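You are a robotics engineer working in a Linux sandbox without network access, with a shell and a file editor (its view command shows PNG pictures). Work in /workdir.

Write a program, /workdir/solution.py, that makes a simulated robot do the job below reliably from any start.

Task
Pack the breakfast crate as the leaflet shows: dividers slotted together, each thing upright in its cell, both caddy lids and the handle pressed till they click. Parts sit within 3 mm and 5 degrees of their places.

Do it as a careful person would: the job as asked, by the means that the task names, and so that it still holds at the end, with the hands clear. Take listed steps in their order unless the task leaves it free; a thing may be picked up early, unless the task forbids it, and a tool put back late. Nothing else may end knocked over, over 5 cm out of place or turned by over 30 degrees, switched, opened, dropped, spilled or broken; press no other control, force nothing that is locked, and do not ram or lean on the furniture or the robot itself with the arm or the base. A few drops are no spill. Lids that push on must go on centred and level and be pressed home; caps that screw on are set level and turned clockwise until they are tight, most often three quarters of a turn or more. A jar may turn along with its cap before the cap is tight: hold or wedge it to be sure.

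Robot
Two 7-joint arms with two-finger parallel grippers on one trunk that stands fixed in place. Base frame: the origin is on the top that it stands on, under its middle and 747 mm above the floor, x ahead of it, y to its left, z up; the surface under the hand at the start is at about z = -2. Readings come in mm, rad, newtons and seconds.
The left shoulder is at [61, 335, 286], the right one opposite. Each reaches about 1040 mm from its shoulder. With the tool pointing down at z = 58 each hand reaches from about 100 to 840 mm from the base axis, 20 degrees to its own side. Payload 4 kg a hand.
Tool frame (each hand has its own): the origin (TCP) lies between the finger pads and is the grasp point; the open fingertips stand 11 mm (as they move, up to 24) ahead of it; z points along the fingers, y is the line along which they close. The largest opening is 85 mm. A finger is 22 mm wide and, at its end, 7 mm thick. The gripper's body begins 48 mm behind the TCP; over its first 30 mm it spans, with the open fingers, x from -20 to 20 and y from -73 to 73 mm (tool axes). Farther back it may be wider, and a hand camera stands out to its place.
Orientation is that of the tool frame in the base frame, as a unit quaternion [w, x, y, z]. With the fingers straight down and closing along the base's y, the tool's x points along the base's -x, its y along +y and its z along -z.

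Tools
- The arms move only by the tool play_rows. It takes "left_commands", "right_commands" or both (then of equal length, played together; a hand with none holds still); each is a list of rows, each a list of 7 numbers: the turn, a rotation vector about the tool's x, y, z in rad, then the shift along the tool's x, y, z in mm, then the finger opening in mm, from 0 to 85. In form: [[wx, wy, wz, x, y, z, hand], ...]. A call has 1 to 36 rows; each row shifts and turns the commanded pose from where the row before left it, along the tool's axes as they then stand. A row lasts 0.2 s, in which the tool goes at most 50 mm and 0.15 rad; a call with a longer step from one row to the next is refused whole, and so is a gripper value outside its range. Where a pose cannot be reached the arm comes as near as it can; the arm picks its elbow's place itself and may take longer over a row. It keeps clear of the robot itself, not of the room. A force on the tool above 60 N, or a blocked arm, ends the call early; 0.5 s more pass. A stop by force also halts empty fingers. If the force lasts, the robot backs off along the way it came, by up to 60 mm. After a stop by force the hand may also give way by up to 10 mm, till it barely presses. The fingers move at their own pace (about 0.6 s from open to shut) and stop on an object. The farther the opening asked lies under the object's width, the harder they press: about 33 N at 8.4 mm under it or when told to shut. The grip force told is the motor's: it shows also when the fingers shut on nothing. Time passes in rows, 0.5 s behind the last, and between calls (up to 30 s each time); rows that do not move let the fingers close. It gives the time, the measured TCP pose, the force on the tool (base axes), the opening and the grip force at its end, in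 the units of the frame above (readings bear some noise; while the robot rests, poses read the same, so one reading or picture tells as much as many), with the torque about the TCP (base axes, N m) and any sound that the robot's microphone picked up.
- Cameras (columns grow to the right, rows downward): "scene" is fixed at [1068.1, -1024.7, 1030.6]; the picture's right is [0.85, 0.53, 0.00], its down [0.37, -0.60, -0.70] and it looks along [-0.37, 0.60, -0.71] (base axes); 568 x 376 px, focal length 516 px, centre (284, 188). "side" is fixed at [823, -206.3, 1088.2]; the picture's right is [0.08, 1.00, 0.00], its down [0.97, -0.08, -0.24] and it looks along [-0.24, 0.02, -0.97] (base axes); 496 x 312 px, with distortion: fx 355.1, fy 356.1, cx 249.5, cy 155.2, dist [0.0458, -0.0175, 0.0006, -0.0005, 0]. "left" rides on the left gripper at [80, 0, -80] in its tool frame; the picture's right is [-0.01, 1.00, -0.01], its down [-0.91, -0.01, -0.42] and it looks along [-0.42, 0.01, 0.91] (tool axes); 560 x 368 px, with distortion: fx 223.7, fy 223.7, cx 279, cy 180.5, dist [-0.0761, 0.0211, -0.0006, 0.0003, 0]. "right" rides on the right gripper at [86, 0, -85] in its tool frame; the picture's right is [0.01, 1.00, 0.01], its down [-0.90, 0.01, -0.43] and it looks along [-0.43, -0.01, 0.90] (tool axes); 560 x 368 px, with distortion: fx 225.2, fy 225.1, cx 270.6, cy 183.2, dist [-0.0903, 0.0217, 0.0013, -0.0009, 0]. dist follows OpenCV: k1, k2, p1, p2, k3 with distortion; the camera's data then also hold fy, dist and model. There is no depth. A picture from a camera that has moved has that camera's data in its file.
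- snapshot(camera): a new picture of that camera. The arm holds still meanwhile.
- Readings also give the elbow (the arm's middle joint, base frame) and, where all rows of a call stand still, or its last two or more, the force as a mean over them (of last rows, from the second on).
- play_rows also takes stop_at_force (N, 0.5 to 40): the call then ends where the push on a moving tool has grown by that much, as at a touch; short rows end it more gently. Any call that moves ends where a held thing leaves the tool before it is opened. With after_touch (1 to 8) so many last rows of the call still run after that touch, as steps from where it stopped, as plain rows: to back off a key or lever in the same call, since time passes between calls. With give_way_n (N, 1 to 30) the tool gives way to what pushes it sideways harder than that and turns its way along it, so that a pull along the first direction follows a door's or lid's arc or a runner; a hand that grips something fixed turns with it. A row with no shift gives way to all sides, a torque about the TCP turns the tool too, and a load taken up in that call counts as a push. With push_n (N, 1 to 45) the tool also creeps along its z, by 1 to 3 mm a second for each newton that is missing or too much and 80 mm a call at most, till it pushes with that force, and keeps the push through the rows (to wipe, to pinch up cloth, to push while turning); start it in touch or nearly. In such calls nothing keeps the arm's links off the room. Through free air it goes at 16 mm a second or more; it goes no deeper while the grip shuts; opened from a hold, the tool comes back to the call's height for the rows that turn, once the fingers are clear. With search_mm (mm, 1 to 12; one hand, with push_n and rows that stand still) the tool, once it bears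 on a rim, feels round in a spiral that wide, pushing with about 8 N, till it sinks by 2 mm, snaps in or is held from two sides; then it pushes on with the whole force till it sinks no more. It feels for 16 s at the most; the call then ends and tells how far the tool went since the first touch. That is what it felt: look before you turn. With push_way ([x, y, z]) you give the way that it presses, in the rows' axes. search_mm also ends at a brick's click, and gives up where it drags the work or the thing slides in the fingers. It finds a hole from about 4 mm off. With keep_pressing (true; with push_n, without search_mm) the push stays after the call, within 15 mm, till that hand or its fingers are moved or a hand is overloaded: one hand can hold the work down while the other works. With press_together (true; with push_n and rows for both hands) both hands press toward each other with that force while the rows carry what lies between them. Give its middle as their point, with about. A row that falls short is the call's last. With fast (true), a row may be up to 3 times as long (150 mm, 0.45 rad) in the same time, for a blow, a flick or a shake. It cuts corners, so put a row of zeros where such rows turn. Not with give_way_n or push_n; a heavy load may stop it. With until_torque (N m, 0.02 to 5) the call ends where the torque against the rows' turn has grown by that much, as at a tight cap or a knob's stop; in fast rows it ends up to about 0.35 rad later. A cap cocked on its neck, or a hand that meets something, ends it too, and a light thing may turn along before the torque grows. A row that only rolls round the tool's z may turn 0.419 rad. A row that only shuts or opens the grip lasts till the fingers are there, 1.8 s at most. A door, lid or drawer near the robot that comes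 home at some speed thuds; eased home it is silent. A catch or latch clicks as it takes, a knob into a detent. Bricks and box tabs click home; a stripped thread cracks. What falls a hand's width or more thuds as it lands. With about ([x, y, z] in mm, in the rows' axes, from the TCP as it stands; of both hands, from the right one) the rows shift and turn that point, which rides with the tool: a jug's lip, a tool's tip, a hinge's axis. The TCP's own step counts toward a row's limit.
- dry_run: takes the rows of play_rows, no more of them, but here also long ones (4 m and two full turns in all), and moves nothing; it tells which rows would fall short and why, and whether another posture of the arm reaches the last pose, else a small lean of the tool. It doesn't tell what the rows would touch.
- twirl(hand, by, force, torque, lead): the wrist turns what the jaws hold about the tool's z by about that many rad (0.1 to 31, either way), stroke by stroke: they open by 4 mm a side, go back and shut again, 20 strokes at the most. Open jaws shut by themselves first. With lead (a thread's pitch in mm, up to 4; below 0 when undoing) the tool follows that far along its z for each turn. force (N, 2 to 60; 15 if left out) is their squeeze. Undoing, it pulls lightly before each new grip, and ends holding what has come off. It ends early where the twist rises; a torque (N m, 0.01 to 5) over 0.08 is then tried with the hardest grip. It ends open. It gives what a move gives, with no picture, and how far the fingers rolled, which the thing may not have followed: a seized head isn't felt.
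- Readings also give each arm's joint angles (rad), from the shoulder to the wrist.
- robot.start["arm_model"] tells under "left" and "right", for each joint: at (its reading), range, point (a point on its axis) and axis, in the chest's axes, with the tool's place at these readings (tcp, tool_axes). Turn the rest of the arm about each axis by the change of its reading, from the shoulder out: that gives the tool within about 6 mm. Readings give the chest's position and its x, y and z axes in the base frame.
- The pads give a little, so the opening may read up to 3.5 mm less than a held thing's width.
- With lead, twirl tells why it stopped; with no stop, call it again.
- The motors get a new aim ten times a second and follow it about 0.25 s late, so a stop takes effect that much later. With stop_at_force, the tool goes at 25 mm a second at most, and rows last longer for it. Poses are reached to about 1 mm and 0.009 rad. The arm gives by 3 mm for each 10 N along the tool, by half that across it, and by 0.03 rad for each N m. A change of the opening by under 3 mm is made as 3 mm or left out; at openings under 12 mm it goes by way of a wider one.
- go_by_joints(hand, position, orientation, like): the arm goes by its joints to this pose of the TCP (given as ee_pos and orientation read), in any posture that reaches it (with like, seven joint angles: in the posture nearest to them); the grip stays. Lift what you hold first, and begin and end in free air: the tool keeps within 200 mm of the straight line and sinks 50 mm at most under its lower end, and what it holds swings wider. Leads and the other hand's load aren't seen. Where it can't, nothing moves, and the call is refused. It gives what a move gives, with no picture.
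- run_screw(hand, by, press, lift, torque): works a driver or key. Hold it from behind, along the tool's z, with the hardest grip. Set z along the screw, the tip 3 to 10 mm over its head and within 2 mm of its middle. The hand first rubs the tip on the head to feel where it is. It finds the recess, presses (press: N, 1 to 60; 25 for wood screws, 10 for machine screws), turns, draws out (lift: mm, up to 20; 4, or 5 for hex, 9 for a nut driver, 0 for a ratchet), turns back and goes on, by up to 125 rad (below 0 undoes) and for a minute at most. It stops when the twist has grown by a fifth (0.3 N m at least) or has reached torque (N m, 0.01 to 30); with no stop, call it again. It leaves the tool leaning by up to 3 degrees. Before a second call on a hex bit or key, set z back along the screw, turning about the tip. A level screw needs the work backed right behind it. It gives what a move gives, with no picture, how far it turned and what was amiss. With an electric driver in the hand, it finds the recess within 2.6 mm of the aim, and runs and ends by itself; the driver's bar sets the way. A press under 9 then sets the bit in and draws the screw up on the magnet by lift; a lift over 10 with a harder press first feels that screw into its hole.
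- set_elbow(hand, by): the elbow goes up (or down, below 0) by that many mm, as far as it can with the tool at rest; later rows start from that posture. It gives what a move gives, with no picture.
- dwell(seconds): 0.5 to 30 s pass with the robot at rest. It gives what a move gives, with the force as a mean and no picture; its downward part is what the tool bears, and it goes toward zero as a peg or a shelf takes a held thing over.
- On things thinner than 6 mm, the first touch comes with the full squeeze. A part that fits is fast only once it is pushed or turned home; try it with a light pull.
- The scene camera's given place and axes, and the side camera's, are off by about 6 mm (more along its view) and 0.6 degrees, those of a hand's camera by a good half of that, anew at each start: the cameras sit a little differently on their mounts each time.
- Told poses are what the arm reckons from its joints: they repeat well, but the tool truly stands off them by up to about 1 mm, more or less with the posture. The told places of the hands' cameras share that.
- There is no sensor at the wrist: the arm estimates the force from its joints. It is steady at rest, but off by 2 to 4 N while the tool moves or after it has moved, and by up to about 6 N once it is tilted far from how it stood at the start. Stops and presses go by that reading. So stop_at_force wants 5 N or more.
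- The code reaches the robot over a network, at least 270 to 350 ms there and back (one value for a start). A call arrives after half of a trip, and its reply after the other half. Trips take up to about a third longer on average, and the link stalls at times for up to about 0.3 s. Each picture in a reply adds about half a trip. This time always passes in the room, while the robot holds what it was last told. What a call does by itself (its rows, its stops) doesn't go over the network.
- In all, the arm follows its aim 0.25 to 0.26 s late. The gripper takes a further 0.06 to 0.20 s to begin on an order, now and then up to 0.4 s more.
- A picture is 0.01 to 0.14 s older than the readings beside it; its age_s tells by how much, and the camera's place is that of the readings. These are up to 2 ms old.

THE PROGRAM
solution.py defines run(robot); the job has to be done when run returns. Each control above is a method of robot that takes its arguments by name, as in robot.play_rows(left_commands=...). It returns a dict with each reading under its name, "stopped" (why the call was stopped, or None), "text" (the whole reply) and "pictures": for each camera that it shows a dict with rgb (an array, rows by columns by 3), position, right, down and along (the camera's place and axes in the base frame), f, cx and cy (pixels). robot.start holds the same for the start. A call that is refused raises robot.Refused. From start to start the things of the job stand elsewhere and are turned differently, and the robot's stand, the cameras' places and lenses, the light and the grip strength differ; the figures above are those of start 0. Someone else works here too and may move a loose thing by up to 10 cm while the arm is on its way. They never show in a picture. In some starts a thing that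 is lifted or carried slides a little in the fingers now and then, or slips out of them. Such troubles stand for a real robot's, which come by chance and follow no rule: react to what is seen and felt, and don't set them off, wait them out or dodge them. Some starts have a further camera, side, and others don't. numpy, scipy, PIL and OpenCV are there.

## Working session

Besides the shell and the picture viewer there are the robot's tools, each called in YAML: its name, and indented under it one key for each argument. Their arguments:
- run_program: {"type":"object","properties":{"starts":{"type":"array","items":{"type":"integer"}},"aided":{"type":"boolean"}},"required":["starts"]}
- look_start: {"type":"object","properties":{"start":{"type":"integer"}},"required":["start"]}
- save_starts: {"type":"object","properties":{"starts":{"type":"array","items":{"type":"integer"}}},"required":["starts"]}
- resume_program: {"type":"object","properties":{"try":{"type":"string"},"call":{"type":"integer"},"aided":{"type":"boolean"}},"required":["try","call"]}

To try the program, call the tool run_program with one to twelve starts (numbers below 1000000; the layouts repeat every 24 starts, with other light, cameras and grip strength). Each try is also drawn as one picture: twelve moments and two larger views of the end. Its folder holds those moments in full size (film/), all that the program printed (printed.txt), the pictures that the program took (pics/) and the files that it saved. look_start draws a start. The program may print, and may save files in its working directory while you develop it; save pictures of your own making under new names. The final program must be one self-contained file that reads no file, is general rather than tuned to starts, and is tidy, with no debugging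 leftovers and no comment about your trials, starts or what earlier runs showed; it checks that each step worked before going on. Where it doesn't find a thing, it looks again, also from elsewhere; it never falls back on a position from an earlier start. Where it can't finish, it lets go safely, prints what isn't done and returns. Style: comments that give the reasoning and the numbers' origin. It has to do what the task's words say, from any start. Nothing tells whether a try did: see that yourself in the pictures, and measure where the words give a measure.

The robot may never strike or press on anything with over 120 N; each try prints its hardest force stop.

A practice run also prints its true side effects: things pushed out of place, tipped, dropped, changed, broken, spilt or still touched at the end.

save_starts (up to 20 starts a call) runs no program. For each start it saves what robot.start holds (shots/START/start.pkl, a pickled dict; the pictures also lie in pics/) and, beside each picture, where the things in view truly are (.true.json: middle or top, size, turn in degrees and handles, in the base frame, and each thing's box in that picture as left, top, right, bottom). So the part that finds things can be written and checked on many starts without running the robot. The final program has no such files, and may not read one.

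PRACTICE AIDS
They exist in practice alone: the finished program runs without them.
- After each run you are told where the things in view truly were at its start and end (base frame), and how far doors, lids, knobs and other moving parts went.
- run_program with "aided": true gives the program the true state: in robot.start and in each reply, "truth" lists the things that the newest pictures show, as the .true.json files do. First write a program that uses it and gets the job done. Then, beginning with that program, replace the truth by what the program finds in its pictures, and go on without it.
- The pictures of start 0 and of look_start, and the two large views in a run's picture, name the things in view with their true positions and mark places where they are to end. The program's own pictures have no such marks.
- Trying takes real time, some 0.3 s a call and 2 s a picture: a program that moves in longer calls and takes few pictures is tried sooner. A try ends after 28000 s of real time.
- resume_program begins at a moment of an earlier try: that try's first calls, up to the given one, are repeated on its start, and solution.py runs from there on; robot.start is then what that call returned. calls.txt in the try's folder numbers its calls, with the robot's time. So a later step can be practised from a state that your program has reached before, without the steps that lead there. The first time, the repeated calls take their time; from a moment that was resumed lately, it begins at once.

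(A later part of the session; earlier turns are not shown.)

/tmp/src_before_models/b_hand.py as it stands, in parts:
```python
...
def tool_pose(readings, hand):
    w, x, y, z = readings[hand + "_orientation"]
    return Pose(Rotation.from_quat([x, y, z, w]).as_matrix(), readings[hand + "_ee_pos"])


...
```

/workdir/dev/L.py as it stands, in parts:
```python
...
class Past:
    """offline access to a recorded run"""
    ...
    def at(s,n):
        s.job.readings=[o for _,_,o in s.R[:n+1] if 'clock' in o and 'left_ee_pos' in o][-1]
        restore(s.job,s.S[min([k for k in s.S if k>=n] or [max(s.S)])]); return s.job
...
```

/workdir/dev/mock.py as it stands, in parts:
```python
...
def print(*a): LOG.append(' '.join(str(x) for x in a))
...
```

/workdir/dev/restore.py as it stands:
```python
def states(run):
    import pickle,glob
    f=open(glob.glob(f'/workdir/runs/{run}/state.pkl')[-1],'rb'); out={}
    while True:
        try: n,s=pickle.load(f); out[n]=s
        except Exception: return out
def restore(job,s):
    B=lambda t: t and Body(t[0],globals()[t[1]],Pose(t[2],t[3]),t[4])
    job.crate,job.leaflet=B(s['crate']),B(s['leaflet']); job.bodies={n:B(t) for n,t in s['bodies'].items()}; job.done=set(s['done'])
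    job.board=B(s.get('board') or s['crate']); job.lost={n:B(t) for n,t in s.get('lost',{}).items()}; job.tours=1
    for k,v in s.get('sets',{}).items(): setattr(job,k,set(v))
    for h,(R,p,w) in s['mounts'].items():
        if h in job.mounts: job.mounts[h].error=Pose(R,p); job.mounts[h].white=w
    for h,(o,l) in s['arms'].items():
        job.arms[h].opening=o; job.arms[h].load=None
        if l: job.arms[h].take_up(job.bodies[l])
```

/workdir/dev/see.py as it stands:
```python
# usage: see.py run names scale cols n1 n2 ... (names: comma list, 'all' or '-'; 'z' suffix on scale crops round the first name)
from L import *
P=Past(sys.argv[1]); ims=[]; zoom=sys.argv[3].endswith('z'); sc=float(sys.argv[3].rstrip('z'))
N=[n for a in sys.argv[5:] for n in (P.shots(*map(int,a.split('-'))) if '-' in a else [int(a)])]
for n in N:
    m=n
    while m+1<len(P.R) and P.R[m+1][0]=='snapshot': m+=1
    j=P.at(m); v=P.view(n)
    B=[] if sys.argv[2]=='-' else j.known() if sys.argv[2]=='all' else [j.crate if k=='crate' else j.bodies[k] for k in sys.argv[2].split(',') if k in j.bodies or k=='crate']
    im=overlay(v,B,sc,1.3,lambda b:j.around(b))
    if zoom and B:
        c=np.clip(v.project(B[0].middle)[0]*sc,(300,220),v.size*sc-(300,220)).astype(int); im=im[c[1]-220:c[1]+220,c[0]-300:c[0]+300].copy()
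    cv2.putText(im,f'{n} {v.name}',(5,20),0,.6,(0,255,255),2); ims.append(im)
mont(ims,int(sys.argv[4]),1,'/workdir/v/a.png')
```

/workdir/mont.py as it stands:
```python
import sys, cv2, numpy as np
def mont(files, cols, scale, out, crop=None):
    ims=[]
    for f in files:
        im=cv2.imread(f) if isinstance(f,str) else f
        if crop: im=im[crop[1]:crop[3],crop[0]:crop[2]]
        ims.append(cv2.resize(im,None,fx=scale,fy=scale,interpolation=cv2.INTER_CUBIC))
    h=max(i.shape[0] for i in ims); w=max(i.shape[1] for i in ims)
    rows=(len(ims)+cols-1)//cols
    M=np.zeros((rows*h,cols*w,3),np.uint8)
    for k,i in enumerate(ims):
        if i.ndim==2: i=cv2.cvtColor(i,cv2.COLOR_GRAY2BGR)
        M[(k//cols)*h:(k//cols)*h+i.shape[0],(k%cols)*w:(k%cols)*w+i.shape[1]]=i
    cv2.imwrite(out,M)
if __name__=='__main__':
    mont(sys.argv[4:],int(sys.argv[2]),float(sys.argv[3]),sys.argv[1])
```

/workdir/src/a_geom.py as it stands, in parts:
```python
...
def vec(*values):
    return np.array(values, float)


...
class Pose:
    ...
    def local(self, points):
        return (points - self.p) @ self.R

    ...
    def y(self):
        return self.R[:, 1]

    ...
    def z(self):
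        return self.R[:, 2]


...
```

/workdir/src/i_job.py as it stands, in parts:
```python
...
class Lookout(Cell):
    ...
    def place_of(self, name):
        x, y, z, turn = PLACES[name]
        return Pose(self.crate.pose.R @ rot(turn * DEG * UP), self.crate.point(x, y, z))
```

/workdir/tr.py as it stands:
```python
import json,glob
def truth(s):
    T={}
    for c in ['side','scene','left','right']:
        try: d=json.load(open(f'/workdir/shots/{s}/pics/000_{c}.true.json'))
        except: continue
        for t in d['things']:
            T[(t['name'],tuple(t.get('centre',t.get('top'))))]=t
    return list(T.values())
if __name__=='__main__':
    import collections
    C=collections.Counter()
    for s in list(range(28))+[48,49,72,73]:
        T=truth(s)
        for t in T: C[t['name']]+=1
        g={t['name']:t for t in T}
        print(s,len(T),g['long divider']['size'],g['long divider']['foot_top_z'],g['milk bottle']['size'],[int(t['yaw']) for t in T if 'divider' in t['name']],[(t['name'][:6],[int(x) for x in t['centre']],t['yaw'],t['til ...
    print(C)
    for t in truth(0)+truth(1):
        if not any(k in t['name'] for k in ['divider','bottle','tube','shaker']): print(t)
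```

View /workdir/v/a.png

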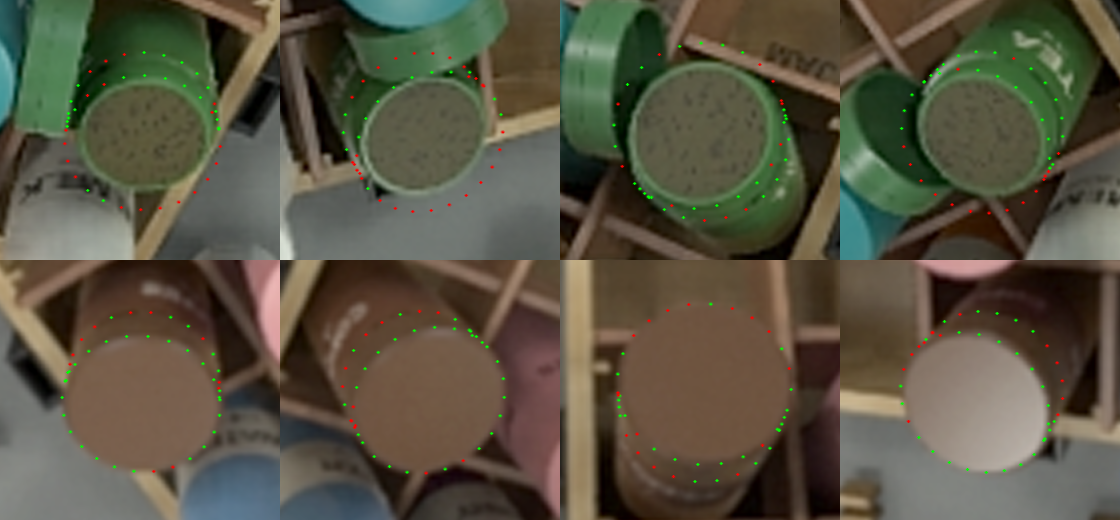

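```bash
cd /workdir/dev; cat > t67.py <<'E'
from L import *
P=Past(sys.argv[1]); a,b=map(int,sys.argv[3].split('-')); j=P.at(a); pl=j.place_of(sys.argv[2])
for n in range(a,b+1):
    k,kw,o=P.R[n]
    if k=='play_rows':
        h='left' if 'left_commands' in kw else 'right'; t=tool_pose(o,h)
        print(n,h,len(kw[h+'_commands']),pl.local(t.p).round(1),(t.z@pl.R).round(2),(t.y@pl.R).round(2),o[h+'_gripper_width'],o[h+'_grip_force'],(vec(*o[h+'_ft_force'])@pl.R).round(1),o.get('heard') or '',(o['stopped'] or '')[:20])
E
OMP_NUM_THREADS=1 python t67.py 019_start127 "berry juice" 284-327;  OMP_NUM_THREADS=1 python see.py 019_start133 "tea lid" 2z 2 486 501
```

```text
284 right 1 [  2.8  -0.5 171.6] [-0. -0. -1.] [-0.58 -0.82  0.  ] 28.8 30.2 [-0.5 -0.7 -3.7]  
285 right 19 [  2.2  -0.7 119.3] [-0.01 -0.   -1.  ] [-0.57 -0.82  0.  ] 28.5 29.6 [-2.2 -2.1  3.1]  
286 right 1 [  2.4  -0.8 119.3] [-0.01  0.   -1.  ] [-0.57 -0.82  0.  ] 38.8 0.0 [-1.6 -2.  -0.3]  
287 right 5 [  2.7  -0.8 177. ] [-0.01  0.   -1.  ] [-0.57 -0.82  0.  ] 38.8 0.1 [-0.2  0.3 -1.5]  
289 right 2 [ -0.   -0.6 184.6] [-0. -0. -1.] [-0.71 -0.71  0.  ] 38.8 0.1 [-0.6 -2.4 -2.2]  
290 right 1 [ -0.1  -0.3 184.7] [-0. -0. -1.] [-0.71 -0.71  0.  ] 84.9 0.0 [-0.8 -2.3 -2.2]  
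293 right 1 [ -0.1  -0.3 184.7] [-0. -0. -1.] [-0.71 -0.71  0.  ] 38.1 0.0 [-0.8 -2.3 -2.2]  
294 right 2 [  2.    1.  155.5] [ 0.  0. -1.] [-0.71 -0.71 -0.  ] 38.1 0.0 [-2.1 -2.  -1.5]  
295 right 12 [  1.2   0.1 119.6] [ 0.  0. -1.] [-0.7  -0.71 -0.  ] 38.1 0.2 [-2.  -1.3 -2. ]  
296 right 1 [  1.2   0.1 120.1] [ 0.  0. -1.] [-0.7  -0.71 -0.  ] 30.1 29.7 [-2.  -1.4 -1.5]  
297 right 1 [  0.   -0.1 120. ] [ 0. -0. -1.] [-0.71 -0.71 -0.  ] 30.1 29.5 [-1.2 -2.5 -0.6]  
298 right 2 [  0.4   0.2 119.9] [-0. -0. -1.] [-0.71 -0.71  0.  ] 30.1 29.5 [-1.6 -3.7  6.1]  
299 right 1 [  0.1  -0.1 119.5] [-0. -0. -1.] [-0.71 -0.71  0.  ] 38.8 0.0 [-2.3 -2.8 -1.3]  
300 right 4 [  0.1   0.7 176.1] [-0. -0. -1.] [-0.71 -0.71  0.  ] 38.8 0.0 [-3.7 -1.4 -2.4]  
302 right 1 [  0.8  -0.5 184.6] [-0. -0. -1.] [-0.71 -0.71  0.  ] 38.8 0.1 [-2.  -1.9 -3. ]  
303 right 1 [  0.5  -0.9 184.5] [ 0.  0. -1.] [-0.71 -0.71 -0.  ] 85.2 0.0 [-2.1  0.3 -3.6]  
306 right 1 [  0.5  -0.8 184.3] [ 0.  0. -1.] [-0.71 -0.71 -0.  ] 38.8 0.0 [-2.   0.4 -3.6]  
307 right 2 [ -7.6  -6.8 155.6] [-0. -0. -1.] [-0.71 -0.71  0.  ] 38.4 0.0 [-1.1 -2.6 -0.5]  
308 right 12 [ -5.8  -6.4 120.2] [-0. -0. -1.] [-0.71 -0.71  0.  ] 38.4 0.1 [-1.9 -1.1 -2.5]  
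309 right 1 [ -5.3  -7.1 120.1] [ 0. -0. -1.] [-0.71 -0.71 -0.  ] 30.1 29.5 [-1.3 -0.7 -0.4]  
310 right 1 [ -0.4   0.3 120.4] [ 0.  0. -1.] [-0.71 -0.71  0.  ] 30.1 30.2 [-1.4 -2.2 -1.4]  
311 right 2 [  0.2   0.2 120.2] [-0.  0. -1.] [-0.71 -0.71  0.  ] 30.1 29.7 [-3.4 -3.2  5.3]  
312 right 1 [  0.1   0.2 120. ] [ 0.  0. -1.] [-0.71 -0.71  0.  ] 38.8 0.0 [-1.7 -2.1 -1.7]  
313 right 5 [  0.3  -0.6 176.6] [ 0.  0. -1.] [-0.71 -0.71 -0.  ] 38.8 0.0 [-0.5 -1.3 -1. ]  
315 right 1 [  0.3   0.8 184.1] [ 0.  0. -1.] [-0.71 -0.71 -0.  ] 38.8 0.1 [-0.8 -2.2 -1. ]  
316 right 1 [  0.5   0.5 184.4] [ 0.  0. -1.] [-0.71 -0.71 -0.  ] 85.2 0.1 [-1.  -1.8 -1.7]  
319 right 1 [  0.5   0.5 184.3] [ 0.  0. -1.] [-0.71 -0.71  0.  ] 38.4 0.2 [-1.  -1.9 -1.7]  
320 right 2 [ -6.8  -4.9 155.3] [ 0.  0. -1.] [-0.71 -0.71  0.  ] 38.4 0.1 [-2.7 -1.3 -1.1]  
321 right 12 [ -6.1  -4.9 119.1] [ 0.  0. -1.] [-0.71 -0.71  0.  ] 38.4 0.1 [ 0.  -1.3 -2.7]  
322 right 1 [ -6.   -4.8 119.5] [ 0.  0. -1.] [-0.71 -0.71  0.  ] 30.1 29.2 [ 0.2 -1.3 -2.1]  
323 right 1 [  0.    0.5 120.2] [ 0.  0. -1.] [-0.71 -0.71  0.  ] 30.1 29.6 [-0.4 -2.5 -1.9]  
324 right 2 [  0.2   0.5 119.8] [ 0.  0. -1.] [-0.71 -0.71 -0.  ] 30.1 29.5 [ 0.1 -2.7  2.9]  
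325 right 1 [  0.    0.5 119.8] [ 0.  0. -1.] [-0.71 -0.71  0.  ] 38.8 0.1 [ 0.2 -2.9 -2.3]  
326 right 5 [  0.6  -1.  176.6] [ 0.  0. -1.] [-0.71 -0.71  0.  ] 38.8 0.3 [-0.8 -1.5 -2.3]  
```

```bash
cd /workdir; ls; wc -l src/*.py; cat mk.sh; ls dev | head -100; df -h . | tail -1
```

```text
dev
mk.sh
mont.py
pics
runs
shots
solution.py
src
start0
tr.py
v
   208 src/a_geom.py
    91 src/b_hand.py
   261 src/c_view.py
   204 src/d_shapes.py
    70 src/e_find.py
   403 src/f_round.py
   391 src/g_arm.py
   102 src/h_grasp.py
   248 src/i_job.py
   441 src/j_job.py
  2419 total
#!/bin/bash
# mk.sh runner [run call mode]
cd /workdir
{ cat src/*.py; if [ -n "$2" ]; then echo "RESUME=('$2',$3,'${4:-state}')"; else echo "RESUME=None"; fi; cat dev/restore.py dev/rec.py dev/$1.py; } > solution.py
cd /tmp && python -c "import sys; sys.path.insert(0,'/workdir'); sys.dont_write_bytecode=True; import solution"
L.py
acc.py
calls.py
cam0.py
crops.py
downs.py
dr.sh
ed.py
ends.txt
lg.sh
lib0.py
mock.py
odd.py
rec.py
restore.py
run0.py
run1.py
run2.py
run3.py
see.py
show.py
story.sh
survey_run.py
t1.py
t10.py
t11.py
t12.py
t13.py
t14.py
t15.py
t16.py
t17.py
t18.py
t19.py
t2.py
t20.py
t21.py
t22.py
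t3.py
t30.py
t4.py
t40.py
t41.py
t42.py
t43.py
t44.py
t5.py
t50.py
t51.py
t52.py
t53.py
t54.py
t55.py
t56.py
t57.py
t58.py
t59.py
t6.py
t60.py
t61.py
t62.py
t63.py
t64.py
t65.py
t66.py
t67.py
t7.py
t8.py
t9.py
/dev/vda        252G  9.0G   73G  12% /
```

```bash
cd /workdir; cat src/j_job.py
```

```text
class Job(Lookout):
    """Handles the parts."""

    def __init__(self, robot):
        super().__init__(robot)
        self.done = set()
        self.failed = []        # tool poses of grasps that didn't work

    # Picking up

    def seats(self, name, step):
        """A part's place, in the turns that it may have there."""
        return [self.place_of(name) * Pose(rot(a * DEG * UP)) for a in range(0, 360, step if name in ROUND else 180)]

    def rated(self, arm, body, grasps):
        """(merit, grasp), counting in how awkward it will be to put the part in its place when it is held so."""
        costs, seats = {}, self.seats(body.name, 30)
        for grasp in grasps:
            hold = grasp.pose.inverse()
            key = (*hold.p.round(), *hold.z.round(2))
            if key not in costs:
                costs[key] = min(effort(arm.hand, seat * grasp.pose) for seat in seats) if by_top(hold) else 0
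            yield grasp.merit - min(costs[key], 12), grasp

    def grasp_choices(self, bodies, *without):
        """(merit, (arm, body, grasp)) for any of the bodies, the best first."""
        obstacles = {body: self.obstacles(body, *without).near(body.middle, 450) for body in bodies}
        options = []
        for body, arm in itertools.product(bodies, self.arms.values()):
            for merit, grasp in self.rated(arm, body, grasps_of(body)):
                pose = body.pose * grasp.pose
                crossing = max(0, -arm.side * self.board.pose.local(pose.p)[1]) / 150       # each arm has its own side
                cost = effort(arm.hand, pose) + crossing + 2 * sum(alike(pose, other) for other in self.failed)
                if cost < np.inf:
                    options.append((merit - cost, (arm, body, grasp)))

        def deduction(option):
            _, body, grasp = option
            return cramp(room_for(body.pose * grasp.pose, grasp.opening, grasp.width, obstacles[body]))

        return best_first(options, deduction)

    def best_merit(self, bodies, *without):
        return next(self.grasp_choices(bodies, *without), [-99])[0]

    def blockers(self, bodies, merit):
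        """One or two loose parts that are worth moving aside for a better grasp; each move counts as 4 in merit."""
        near = [b for b in self.loose() if b not in bodies and min(norm(b.middle - a.middle) for a in bodies) < 160]
        for count in range(1, min(int(-merit / 5), len(near), 2) + 1):
            merits = {some: min(self.best_merit(bodies, *some), self.best_merit(some))
                      for some in itertools.combinations(near, count)}
            print("  merit", round(merit, 1), {"+".join(b.name for b in some): round(g, 1) for some, g in merits.items() if g > merit})  #DBG
            if max(merits.values()) > merit + 4 * count:
                return list(max(merits, key=merits.get))
        return []

    def fetch(self, name, insist):
        """Picks a part up; of dividers, the one that is easiest to get at. Returns the arm that has it."""
        bodies = [self.bodies[name]] if name in ROUND else [b for b in self.loose() if b.shape is SHAPES[name]]
        strays = [body for body in self.loose() if over_crate(self.crate, body.middle)]     # these can't wait
        bodies = [body for body in bodies if body in strays] or bodies
        merit = self.best_merit(bodies)
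        if merit < -5 and name in ROUND and not (insist or strays):
            raise Trouble("it is hard to get at, and waits")
        in_the_way = [body for body in strays if body not in bodies] or self.blockers(bodies, merit)
        while in_the_way:
            arm = self.pick(in_the_way)
            in_the_way.remove(arm.load)
            self.set_down(arm)
        arm = self.pick(bodies)
        twin = self.bodies[name]
        twin.name, arm.load.name = arm.load.name, name
        self.bodies.update({twin.name: twin, name: arm.load})
        return arm

    def pick(self, bodies):
        tried = {arm: [] for arm in self.arms.values()}
        for merit, (arm, body, grasp) in self.grasp_choices(bodies):
            pose = body.pose * grasp.pose
            if len(tried[arm]) == 4 or any(alike(pose, other) for other in tried[arm]):
                continue
            # It looks from above the tallest part if it can, in case one has been put here meanwhile.
            hovers = [backed(pose, back) for back in (np.clip(self.board.pose.p[2] + 142 - pose.p[2], 60, 120), 60)]
            hovers = [hover for hover in hovers if clearance([hover], 85, self.obstacles(body)) > 2]
            if not hovers:
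                continue
            hover = min(hovers, key=lambda hover: max(strain(arm.hand, hover), 0.8))
            print("  pick", body.name, arm.hand, round(merit, 1), "room", round(room_for(pose, grasp.opening, grasp.width, self.obstacles(body)), 1), round(grasp.opening), grasp.pose.p.round(), pose.p.round(), pose.z.round(2))  #DBG
            arm.grip(85)
            if arm.reach(hover, [pose, pose.shifted(50 * UP)]):
                self.confirm(body, arm.look())
                self.close_on(arm, body, grasp)
                arm.take_up(body)
                arm.rise(50, 12)
                return arm
            tried[arm].append(pose)
        raise Trouble("no hand gets at it")

    def confirm(self, body, view):
        """Makes sure that a part and its neighbours are still there, and takes its place as this arm sees it."""
        seen = fit(body.at(body.pose), [view], self.around(body), (4, 2, 1), "xy" if body.name in ROUND else "xyY")
        print("    look", (seen.pose.p - body.pose.p).round(1), np.round(support(seen, [view], self.around(body)), 2), round(rating(seen, [view], self.around(body)), 2))  #DBG
        moved = {*self.doubted([view], body.middle, 180), *[body] * int(norm(seen.middle - body.middle) > 4)}
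        if moved := [other for other in moved if other.name not in self.vouched]:
            for other in moved:
                self.lose(other)
            raise Trouble(f"the {moved[0].name} isn't where it was")
        if norm(seen.middle - body.middle) <= 4:
            body.pose = seen.pose

    def close_on(self, arm, body, grasp):
        pose = backed(body.pose * grasp.pose, -grasp.rub)
        arm.grip(grasp.opening)
        arm.settle(backed(pose, 36))
        if arm.feel_to(pose) and pose.gap(arm.pose)[0] > 2:
            trouble = "the fingers met something on their way in"
        else:
            arm.settle(pose)
            arm.grip(0)
            print("    grip", arm.width, round(grasp.width, 1), pose.local(arm.pose.p).round(1), arm.force)  #DBG
            if max(grasp.width - 4, 2) < arm.width < grasp.width + 3:
                return
            trouble = f"the fingers closed to {arm.width:.0f} mm instead of {grasp.width:.0f}"
        self.failed.append(pose)
        arm.let_go(grasp.opening)
        if body in self.loose():
            self.lose(body)
        raise Trouble(trouble)

    def hand_over(self, giver):
        """A part that was picked up by its side goes to the other hand, which takes it by its top."""
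        taker, body, give = giver.other, giver.load, giver.hold.inverse()
        opening = giver.width + 16
        fingers = hand_solids(opening).placed(give)
        ranked = best_first(((merit + abs(g.pose.y @ give.y), g) for merit, g in self.rated(taker, body, top_grasps(body))),
                            lambda g: cramp(room_for(g.pose, g.opening, g.width, fingers) - 4))
        grasps = [grasp for _, grasp in itertools.islice(ranked, 2)]
        options = []
        for x, y, z in itertools.product((-40, 50), (-270, -135, 0, 135, 270), (200, 270)):
            spot = self.board.point(x, y, z)
            # Beside the crate if it can be, so that what slips doesn't fall into it.
            cost = 2 * (abs(y) < 200) + z / 50 + norm(spot - giver.pose.p) / 300
            for R in meeting_axes(give, grasps[0].pose):
                held = Pose(R, spot - R @ give.p)
                if (R @ (give.z - grasps[0].pose.z))[1] * giver.side < -0.5:
                    leans = sum(angle_between(R @ tool.z, -UP) ** 2 for tool in (give, grasps[0].pose))
                    options += [(-cost - 2 * leans, (held * give, held * grasp.pose, grasp)) for grasp in grasps]
        obstacles = self.obstacles(body)

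        def deduction(option):
            total = effort(giver.hand, option[0]) + effort(taker.hand, option[1])
            rooms = (clearance([pose, backed(pose, 70)], 85, obstacles, arm.cargo) for pose, arm in zip(option, (giver, taker)))
            return total if total < np.inf and min(rooms) > 25 else np.inf

        tried = []
        for merit, (offer, take, grasp) in best_first(options, deduction):
            if any(alike(offer, a) and alike(take, b) for a, b in tried):
                continue
            print("  meet", round(merit, 1), self.board.pose.local(offer.p).round(), offer.z.round(2), take.z.round(2), "room", round(room_for(grasp.pose, grasp.opening, grasp.width, fingers), 1))  #DBG
            taker.grip(85)
            if giver.reach(offer, [backed(offer, 70)]) and taker.travel(backed(take, 70), [take]):
                break
            tried.append((offer, take))
            if len(tried) == 5:
                raise Trouble("the hands can't meet")
        else:
            raise Trouble("the hands can't meet")
        views = [giver.look(), taker.look()]
        self.measure_load(giver, views)
        self.close_on(taker, body, grasp)
        giver.load = None
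        body.pose = taker.pose * grasp.pose.inverse()
        taker.take_up(body)
        giver.let_go(opening, 70)
        return taker

    def set_down(self, arm):
        """Puts what an arm holds on a free spot: upright if it is held by its top, else lying."""
        body, board = arm.load, self.board
        things, obstacles = self.around(body), self.obstacles(body)
        lean = turn_onto(body.pose.z, UP) if by_top(arm.hold) else turn_onto(arm.pose.z, -UP)
        level_body = rot((heading(board.pose.x) - heading(lean @ arm.pose.x)) * UP) @ lean @ body.pose.R
        options = []
        for x, y, turn in itertools.product((-60, 30, 120), (*range(-360, 361, 40), -432, 432), (0, 90, 180, 270)):
            laid = Pose(rot(turn * DEG * UP) @ level_body)
            points = laid(body.shape.cloud * body.scale)
            laid = laid.shifted(board.point(x, y, 0) - (*points.mean(0)[:2], points[:, 2].min()))
            below, on_board = ground(board, points + laid.p), board.pose.local(points + laid.p) / board.scale
            # Wholly on the board or wholly beside it, and not in front of it, where the table may end.
            if np.ptp(below) == 0 and on_board[:, 0].max() < BOARD_X[1] and RACK.distance(on_board).min() > 8:
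                pose = laid.shifted((below[0] - board.pose.p[2]) * UP) * arm.hold.inverse()
                room = things.distance(points + laid.p).min()
                if room > 12:
                    options.append((min(room, 80) / 10 - norm(pose.p - arm.pose.p) / 150 - effort(arm.hand, pose), pose))
        opening = max(arm.width + 14, 16)
        for _, pose in itertools.islice(best_first(options, lambda p: cramp(clearance([p], opening, obstacles))), 6):
            print("  set down", body.name, board.pose.local(pose.p).round())  #DBG
            if arm.reach(pose.shifted(40 * UP), [pose]):
                arm.touch_down(pose)
                print("    down", (arm.pose.p - pose.p).round(1), arm.force)  #DBG
                if body.shape is HANDLE and by_top(arm.hold):
                    self.steady(arm)
                arm.let_go(max(opening, arm.opening))
                return
        raise Trouble("there is no free spot for it")

    def steady(self, arm):
        """The handle topples at a lean of 4 degrees, so the fingers stay round its bar till it is seen to stand free.

        In righting itself the bar moves by 10 mm at the most. If it has gone on to a finger, that pushes it back.
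        """
        handle, others, arm.load = arm.load, self.around(arm.load), None
        for opening in (arm.width + 6, 45):
            arm.grip(opening)
        for _ in range(3):
            handle.pose = arm.pose * arm.hold
            aside = arm.pose.local(shift_search(handle, [arm.look()], (0, 16, 0), 0.5, others, arm.pose.R).top)[1]
            print("    aside", round(aside, 1))  #DBG
            if abs(aside) < 12:
                return
            arm.go([arm.pose.shifted(-np.sign(aside) * way * arm.pose.y) for way in (abs(aside) + 11, 11)], 2)

    # Putting in

    def attend(self, name, choices, opening, height):
        """Brings an arm over a part's place, at the best of some (arm, pose), and the other to watch from aside."""
        obstacles = self.obstacles(*self.group(name))

        def deduction(choice):
            arm, pose = choice
            # The other hand watches from the front corner on its side, and sees most along the pads' normal.
            corner = self.crate.pose.R @ level(-arm.side * 50 * DEG)
            return (effort(arm.hand, pose) + cramp(room_for(pose, opening, opening, obstacles))
                    + 2 * abs(pose.x @ corner) + 0.3 * pose.gap(arm.pose)[1] + pose.gap(arm.pose)[0] / 30)

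        tried = []
        for _, (arm, pose) in best_first(((0, choice) for choice in choices), deduction):
            if not any(alike(pose, other) for other in tried) and len(tried) < 4:
                hover = pose.shifted(height * UP)
                if arm.crowded([hover, pose]):
                    self.watch(arm.other, name, pose)
                if arm.reach(hover, [pose]):
                    self.watch(arm.other, name, pose)
                    return arm, pose
                tried.append(pose)
        raise Trouble("its place is out of reach")

    def watch(self, arm, name, worker):
        """Takes an arm's camera to where it sees a place in the crate, past the other hand that will work there."""
        target = self.crate.point(*PLACES[name][:2], 75)
        path = [planned_solids(arm.other.hand, worker.shifted(rise * UP)) for rise in (60, 0, 120)]
        screens = Solids.join([self.around(*self.group(name)), path[0]])
        points = target + np.array([22 * level(a) + z * UP for a in range(6) for z in (-5, 15)])
        options = []
        for bearing, rise, distance in itertools.product(np.arange(0, 360, 15) * DEG, (33, 45), (270, 340)):
            eye = target + distance * (np.cos(rise * DEG) * level(bearing) + np.sin(rise * DEG) * UP)
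            if level(bearing) @ self.crate.pose.y * arm.side > 0.3:
                merit = (3 * abs(level(bearing) @ worker.y) - 10 * screens.hides(points, eye).mean() - distance / 70
                         - rise / 15)
                for turn in range(-90, 91, 30):
                    pose = arm.viewpoint(eye, target, bearing + turn * DEG)
                    options.append((merit - abs(turn) / 90 - 0.5 * pose.gap(arm.pose)[1], pose))
        arm.take_post(options, Solids.join(path))

    def aim(self, arm):
        """Measures the crate and the part in the fingers. Returns the pose at which the part is to end."""
        body, views = arm.load, self.look_at_crate(arm)
        self.measure_load(arm, views)
        seat = self.place_of(body.name)
        if body.shape is LID and self.measure_packed(body.name.removesuffix(" lid"), views) < np.inf:
            seat.p[:2] = self.bodies[body.name.removesuffix(" lid")].pose.p[:2]
        if body.name in ROUND:
            seat.R = turn_onto(body.pose.z, UP) @ body.pose.R
        elif seat.x @ body.pose.x < 0:
            seat.R = seat.R @ rot(np.pi * UP)
        return seat

    def put(self, arm):
        body, name = arm.load, arm.load.name
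        opening = max(arm.width + 10, 16)
        entry = {LID: 12, HANDLE: 28, LONG: 33}.get(body.shape, 45)     # over its seat, where it begins to go in
        _, pose = self.attend(name, [(arm, seat * arm.hold.inverse()) for seat in self.seats(name, 10)], opening, entry + 20)
        for _ in range(3):
            seat, planned = self.aim(arm), pose
            pose = seat * arm.hold.inverse()
            if planned.gap(pose)[1] > 4 * DEG and clearance([pose], opening, self.obstacles(body)) < 0:
                raise Trouble("it has turned in the fingers")
            arm.settle(pose.shifted((entry + 7) * UP))
            if body.shape in (LONG, SHORT):
                pose = arm.thread(seat) * arm.hold.inverse()
                print("    threaded", seat.local(body.pose.p).round(1), arm.force)  #DBG
            arm.touch_down(pose)
            print("    down", seat.local(body.pose.p).round(1), arm.force)  #DBG
            for radius in (1.2, 1.2):
                if arm.pose.p[2] - pose.p[2] > 3.5 and name not in self.clicked:
                    arm.stir(pose, radius)
                    arm.touch_down(pose)
                    print("    down", seat.local(body.pose.p).round(1), arm.force)  #DBG
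            if -5 < arm.pose.p[2] - pose.p[2] < 4.5 or name in self.clicked:
                self.packed.add(name)
                arm.let_go(opening)
                return
            arm.go([pose.shifted((entry + 20) * UP)], 10)
        raise Trouble("it doesn't go in")

    def stand_over(self, name):
        """Brings the better placed arm, open, over a part in the crate. Returns it, and its grasp of the part."""
        body = self.bodies[name]
        grasps = top_grasps(body, [0])
        grasps = [grasp for grasp in grasps if grasp.merit == grasps[0].merit]
        choices = {(arm, self.place_of(name) * grasp.pose): grasp for arm in self.arms.values() for grasp in grasps}
        arm, pose = self.attend(name, choices, grasps[0].opening, 65)
        arm.grip(85)
        return arm, choices[arm, pose]

    def press(self, name):
        """Presses a lid or the handle with the shut fingertips, harder each time, until it clicks."""
        arm, grasp = self.stand_over(name)
        body = self.bodies[name]
        arm.grip(0)
        pose = Pose((self.place_of(name) * grasp.pose).R, body.top + tip_reach(0) * UP)
        arm.settle(pose.shifted(10 * UP))
        arm.touch_down(pose)
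        print("    on top", round(arm.pose.p[2] - tip_reach(0) - body.height - self.place_of(name).p[2], 1), arm.force)  #DBG
        for force in (15, 28, 40):
            top = arm.pose
            arm.play([top.shifted(-depth * UP) for depth in (*range(4, 37, 4), 28, 20)], stop_at_force=force, after_touch=2)
            print("    press", force, (arm.pose.p - top.p).round(1), arm.force)  #DBG
            arm.go([top.shifted(3 * UP)], 10)
            arm.touch_down(top)
            print("    on top", round(arm.pose.p[2] - tip_reach(0) - body.height - self.place_of(name).p[2], 1), arm.force)  #DBG
            if name in self.clicked:
                break
        arm.rise(50)
        if name not in self.clicked:
            self.packed.discard(name)       # so that it is taken off and set on afresh
            raise Trouble("it didn't click")

    def check(self, name):
        """Measures where a part sits, and moves a round thing that is off the middle of its cell.

        The cameras err by 0.6 mm as a rule and by 1.5 at the most, so it has to be seen well within the 3 mm that are
        allowed. A divider that isn't home is taken out again; a handle that has clicked is held by its sockets.
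        """
        body = self.bodies[name]
        amiss = 3 if body.shape in (LONG, SHORT) else np.inf
        for limit in (1.2, 1.5, 1.8, 2.2):
            arm, grasp = self.stand_over(name)
            if (off := self.measure_packed(name, self.look_at_crate(arm))) >= amiss:
                if (off := self.measure_packed(name, self.look_round_crate())) >= amiss:
                    self.lose(body)
                    raise Trouble("it isn't seen in its place")
                arm, grasp = self.stand_over(name)
            if off < limit or name not in ROUND:
                return
            self.close_on(arm, body, grasp)
            pose = self.place_of(name) * grasp.pose
            arm.settle(pose.shifted(1.2 * UP))
            arm.touch_down(pose)
            body.pose = arm.pose * grasp.pose.inverse()
            arm.let_go(grasp.opening)
        raise Trouble("it doesn't stay in the middle of its place")

    # The order of work

    def holder(self):
        return next((arm for arm in self.arms.values() if arm.load), None)

    def advance(self, name, insist):
        """Takes a part from where it is now to its place."""
        self.task, arm = name, self.holder()
        if arm and arm.load.name != name:
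            self.set_down(arm)
        if not self.holder():
            self.search(name)
        if name not in self.packed:
            self.clicked.discard(name)
            arm = self.holder() or self.fetch(name, insist)
            self.put(arm if by_top(arm.hold) else self.hand_over(arm))
        if SHAPES[name] in (HANDLE, LID) and name not in self.clicked:
            self.press(name)
        self.check(name)

    def work(self, names):
        """Does the parts of one step, each in up to six tries."""
        waiting, tries = [name for name in names if needed_for(name) <= self.done], dict.fromkeys(names, 0)
        waiting = [name for name in waiting if name not in self.done]  #DBG
        while waiting:
            name = waiting.pop(0)
            print(name, self.readings["clock"])  #DBG
            try:
                self.advance(name, insist=tries[name] > 0 or not waiting)
                self.done.add(name)
            except (Trouble, self.robot.Refused) as trouble:
                print(f"{name}: {trouble}")
                tries[name] += 1
                tries[name] += 2 * ("in sight" in str(trouble))  #DBG
                # What is in the hand or has just been lost goes on, but for one fresh start; else the others come first.
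                goes_on = (self.holder() or name in self.lost) and tries[name] != 3
                if tries[name] < 6:
                    waiting.insert(0 if goes_on else len(waiting), name)

    def review(self):
        """Measures again all that stands loose in its cell. Returns the names of what is no longer in place."""
        views = self.look_round_crate()
        names = [name for name in ROUND if name in self.done and name + " lid" not in self.packed]
        names = [name for name in names if self.measure_packed(name, views) > 1.8]
        self.done -= set(names)
        return names

    def pack(self):
        for step in STEPS[:-1]:
            self.work(step)
        self.work(self.review())
        self.work(STEPS[-1])
        self.work(self.review())

    def clear_hands(self):
        if arm := self.holder():
            try:
                self.set_down(arm)
            except Trouble:     # then it is lowered on the spot till it rests on something
                arm.feel_to(arm.pose.shifted(-arm.pose.p[2] * UP))
                arm.let_go(arm.width + 14)
        for arm in self.arms.values():
            arm.park()


def run(robot):
    job = Job(robot)
    for stage in (job.survey, job.pack, job.clear_hands):
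        try:
            stage()
        except (Trouble, robot.Refused) as trouble:
            print(f"Stopped: {trouble}")
        if not job.leaflet:     # the table wasn't made out, so nothing was touched
            break
    undone = [name for name in PLACES if name not in job.done]
    print("Not done: " + ", ".join(undone) if undone else "The crate is packed.")
```

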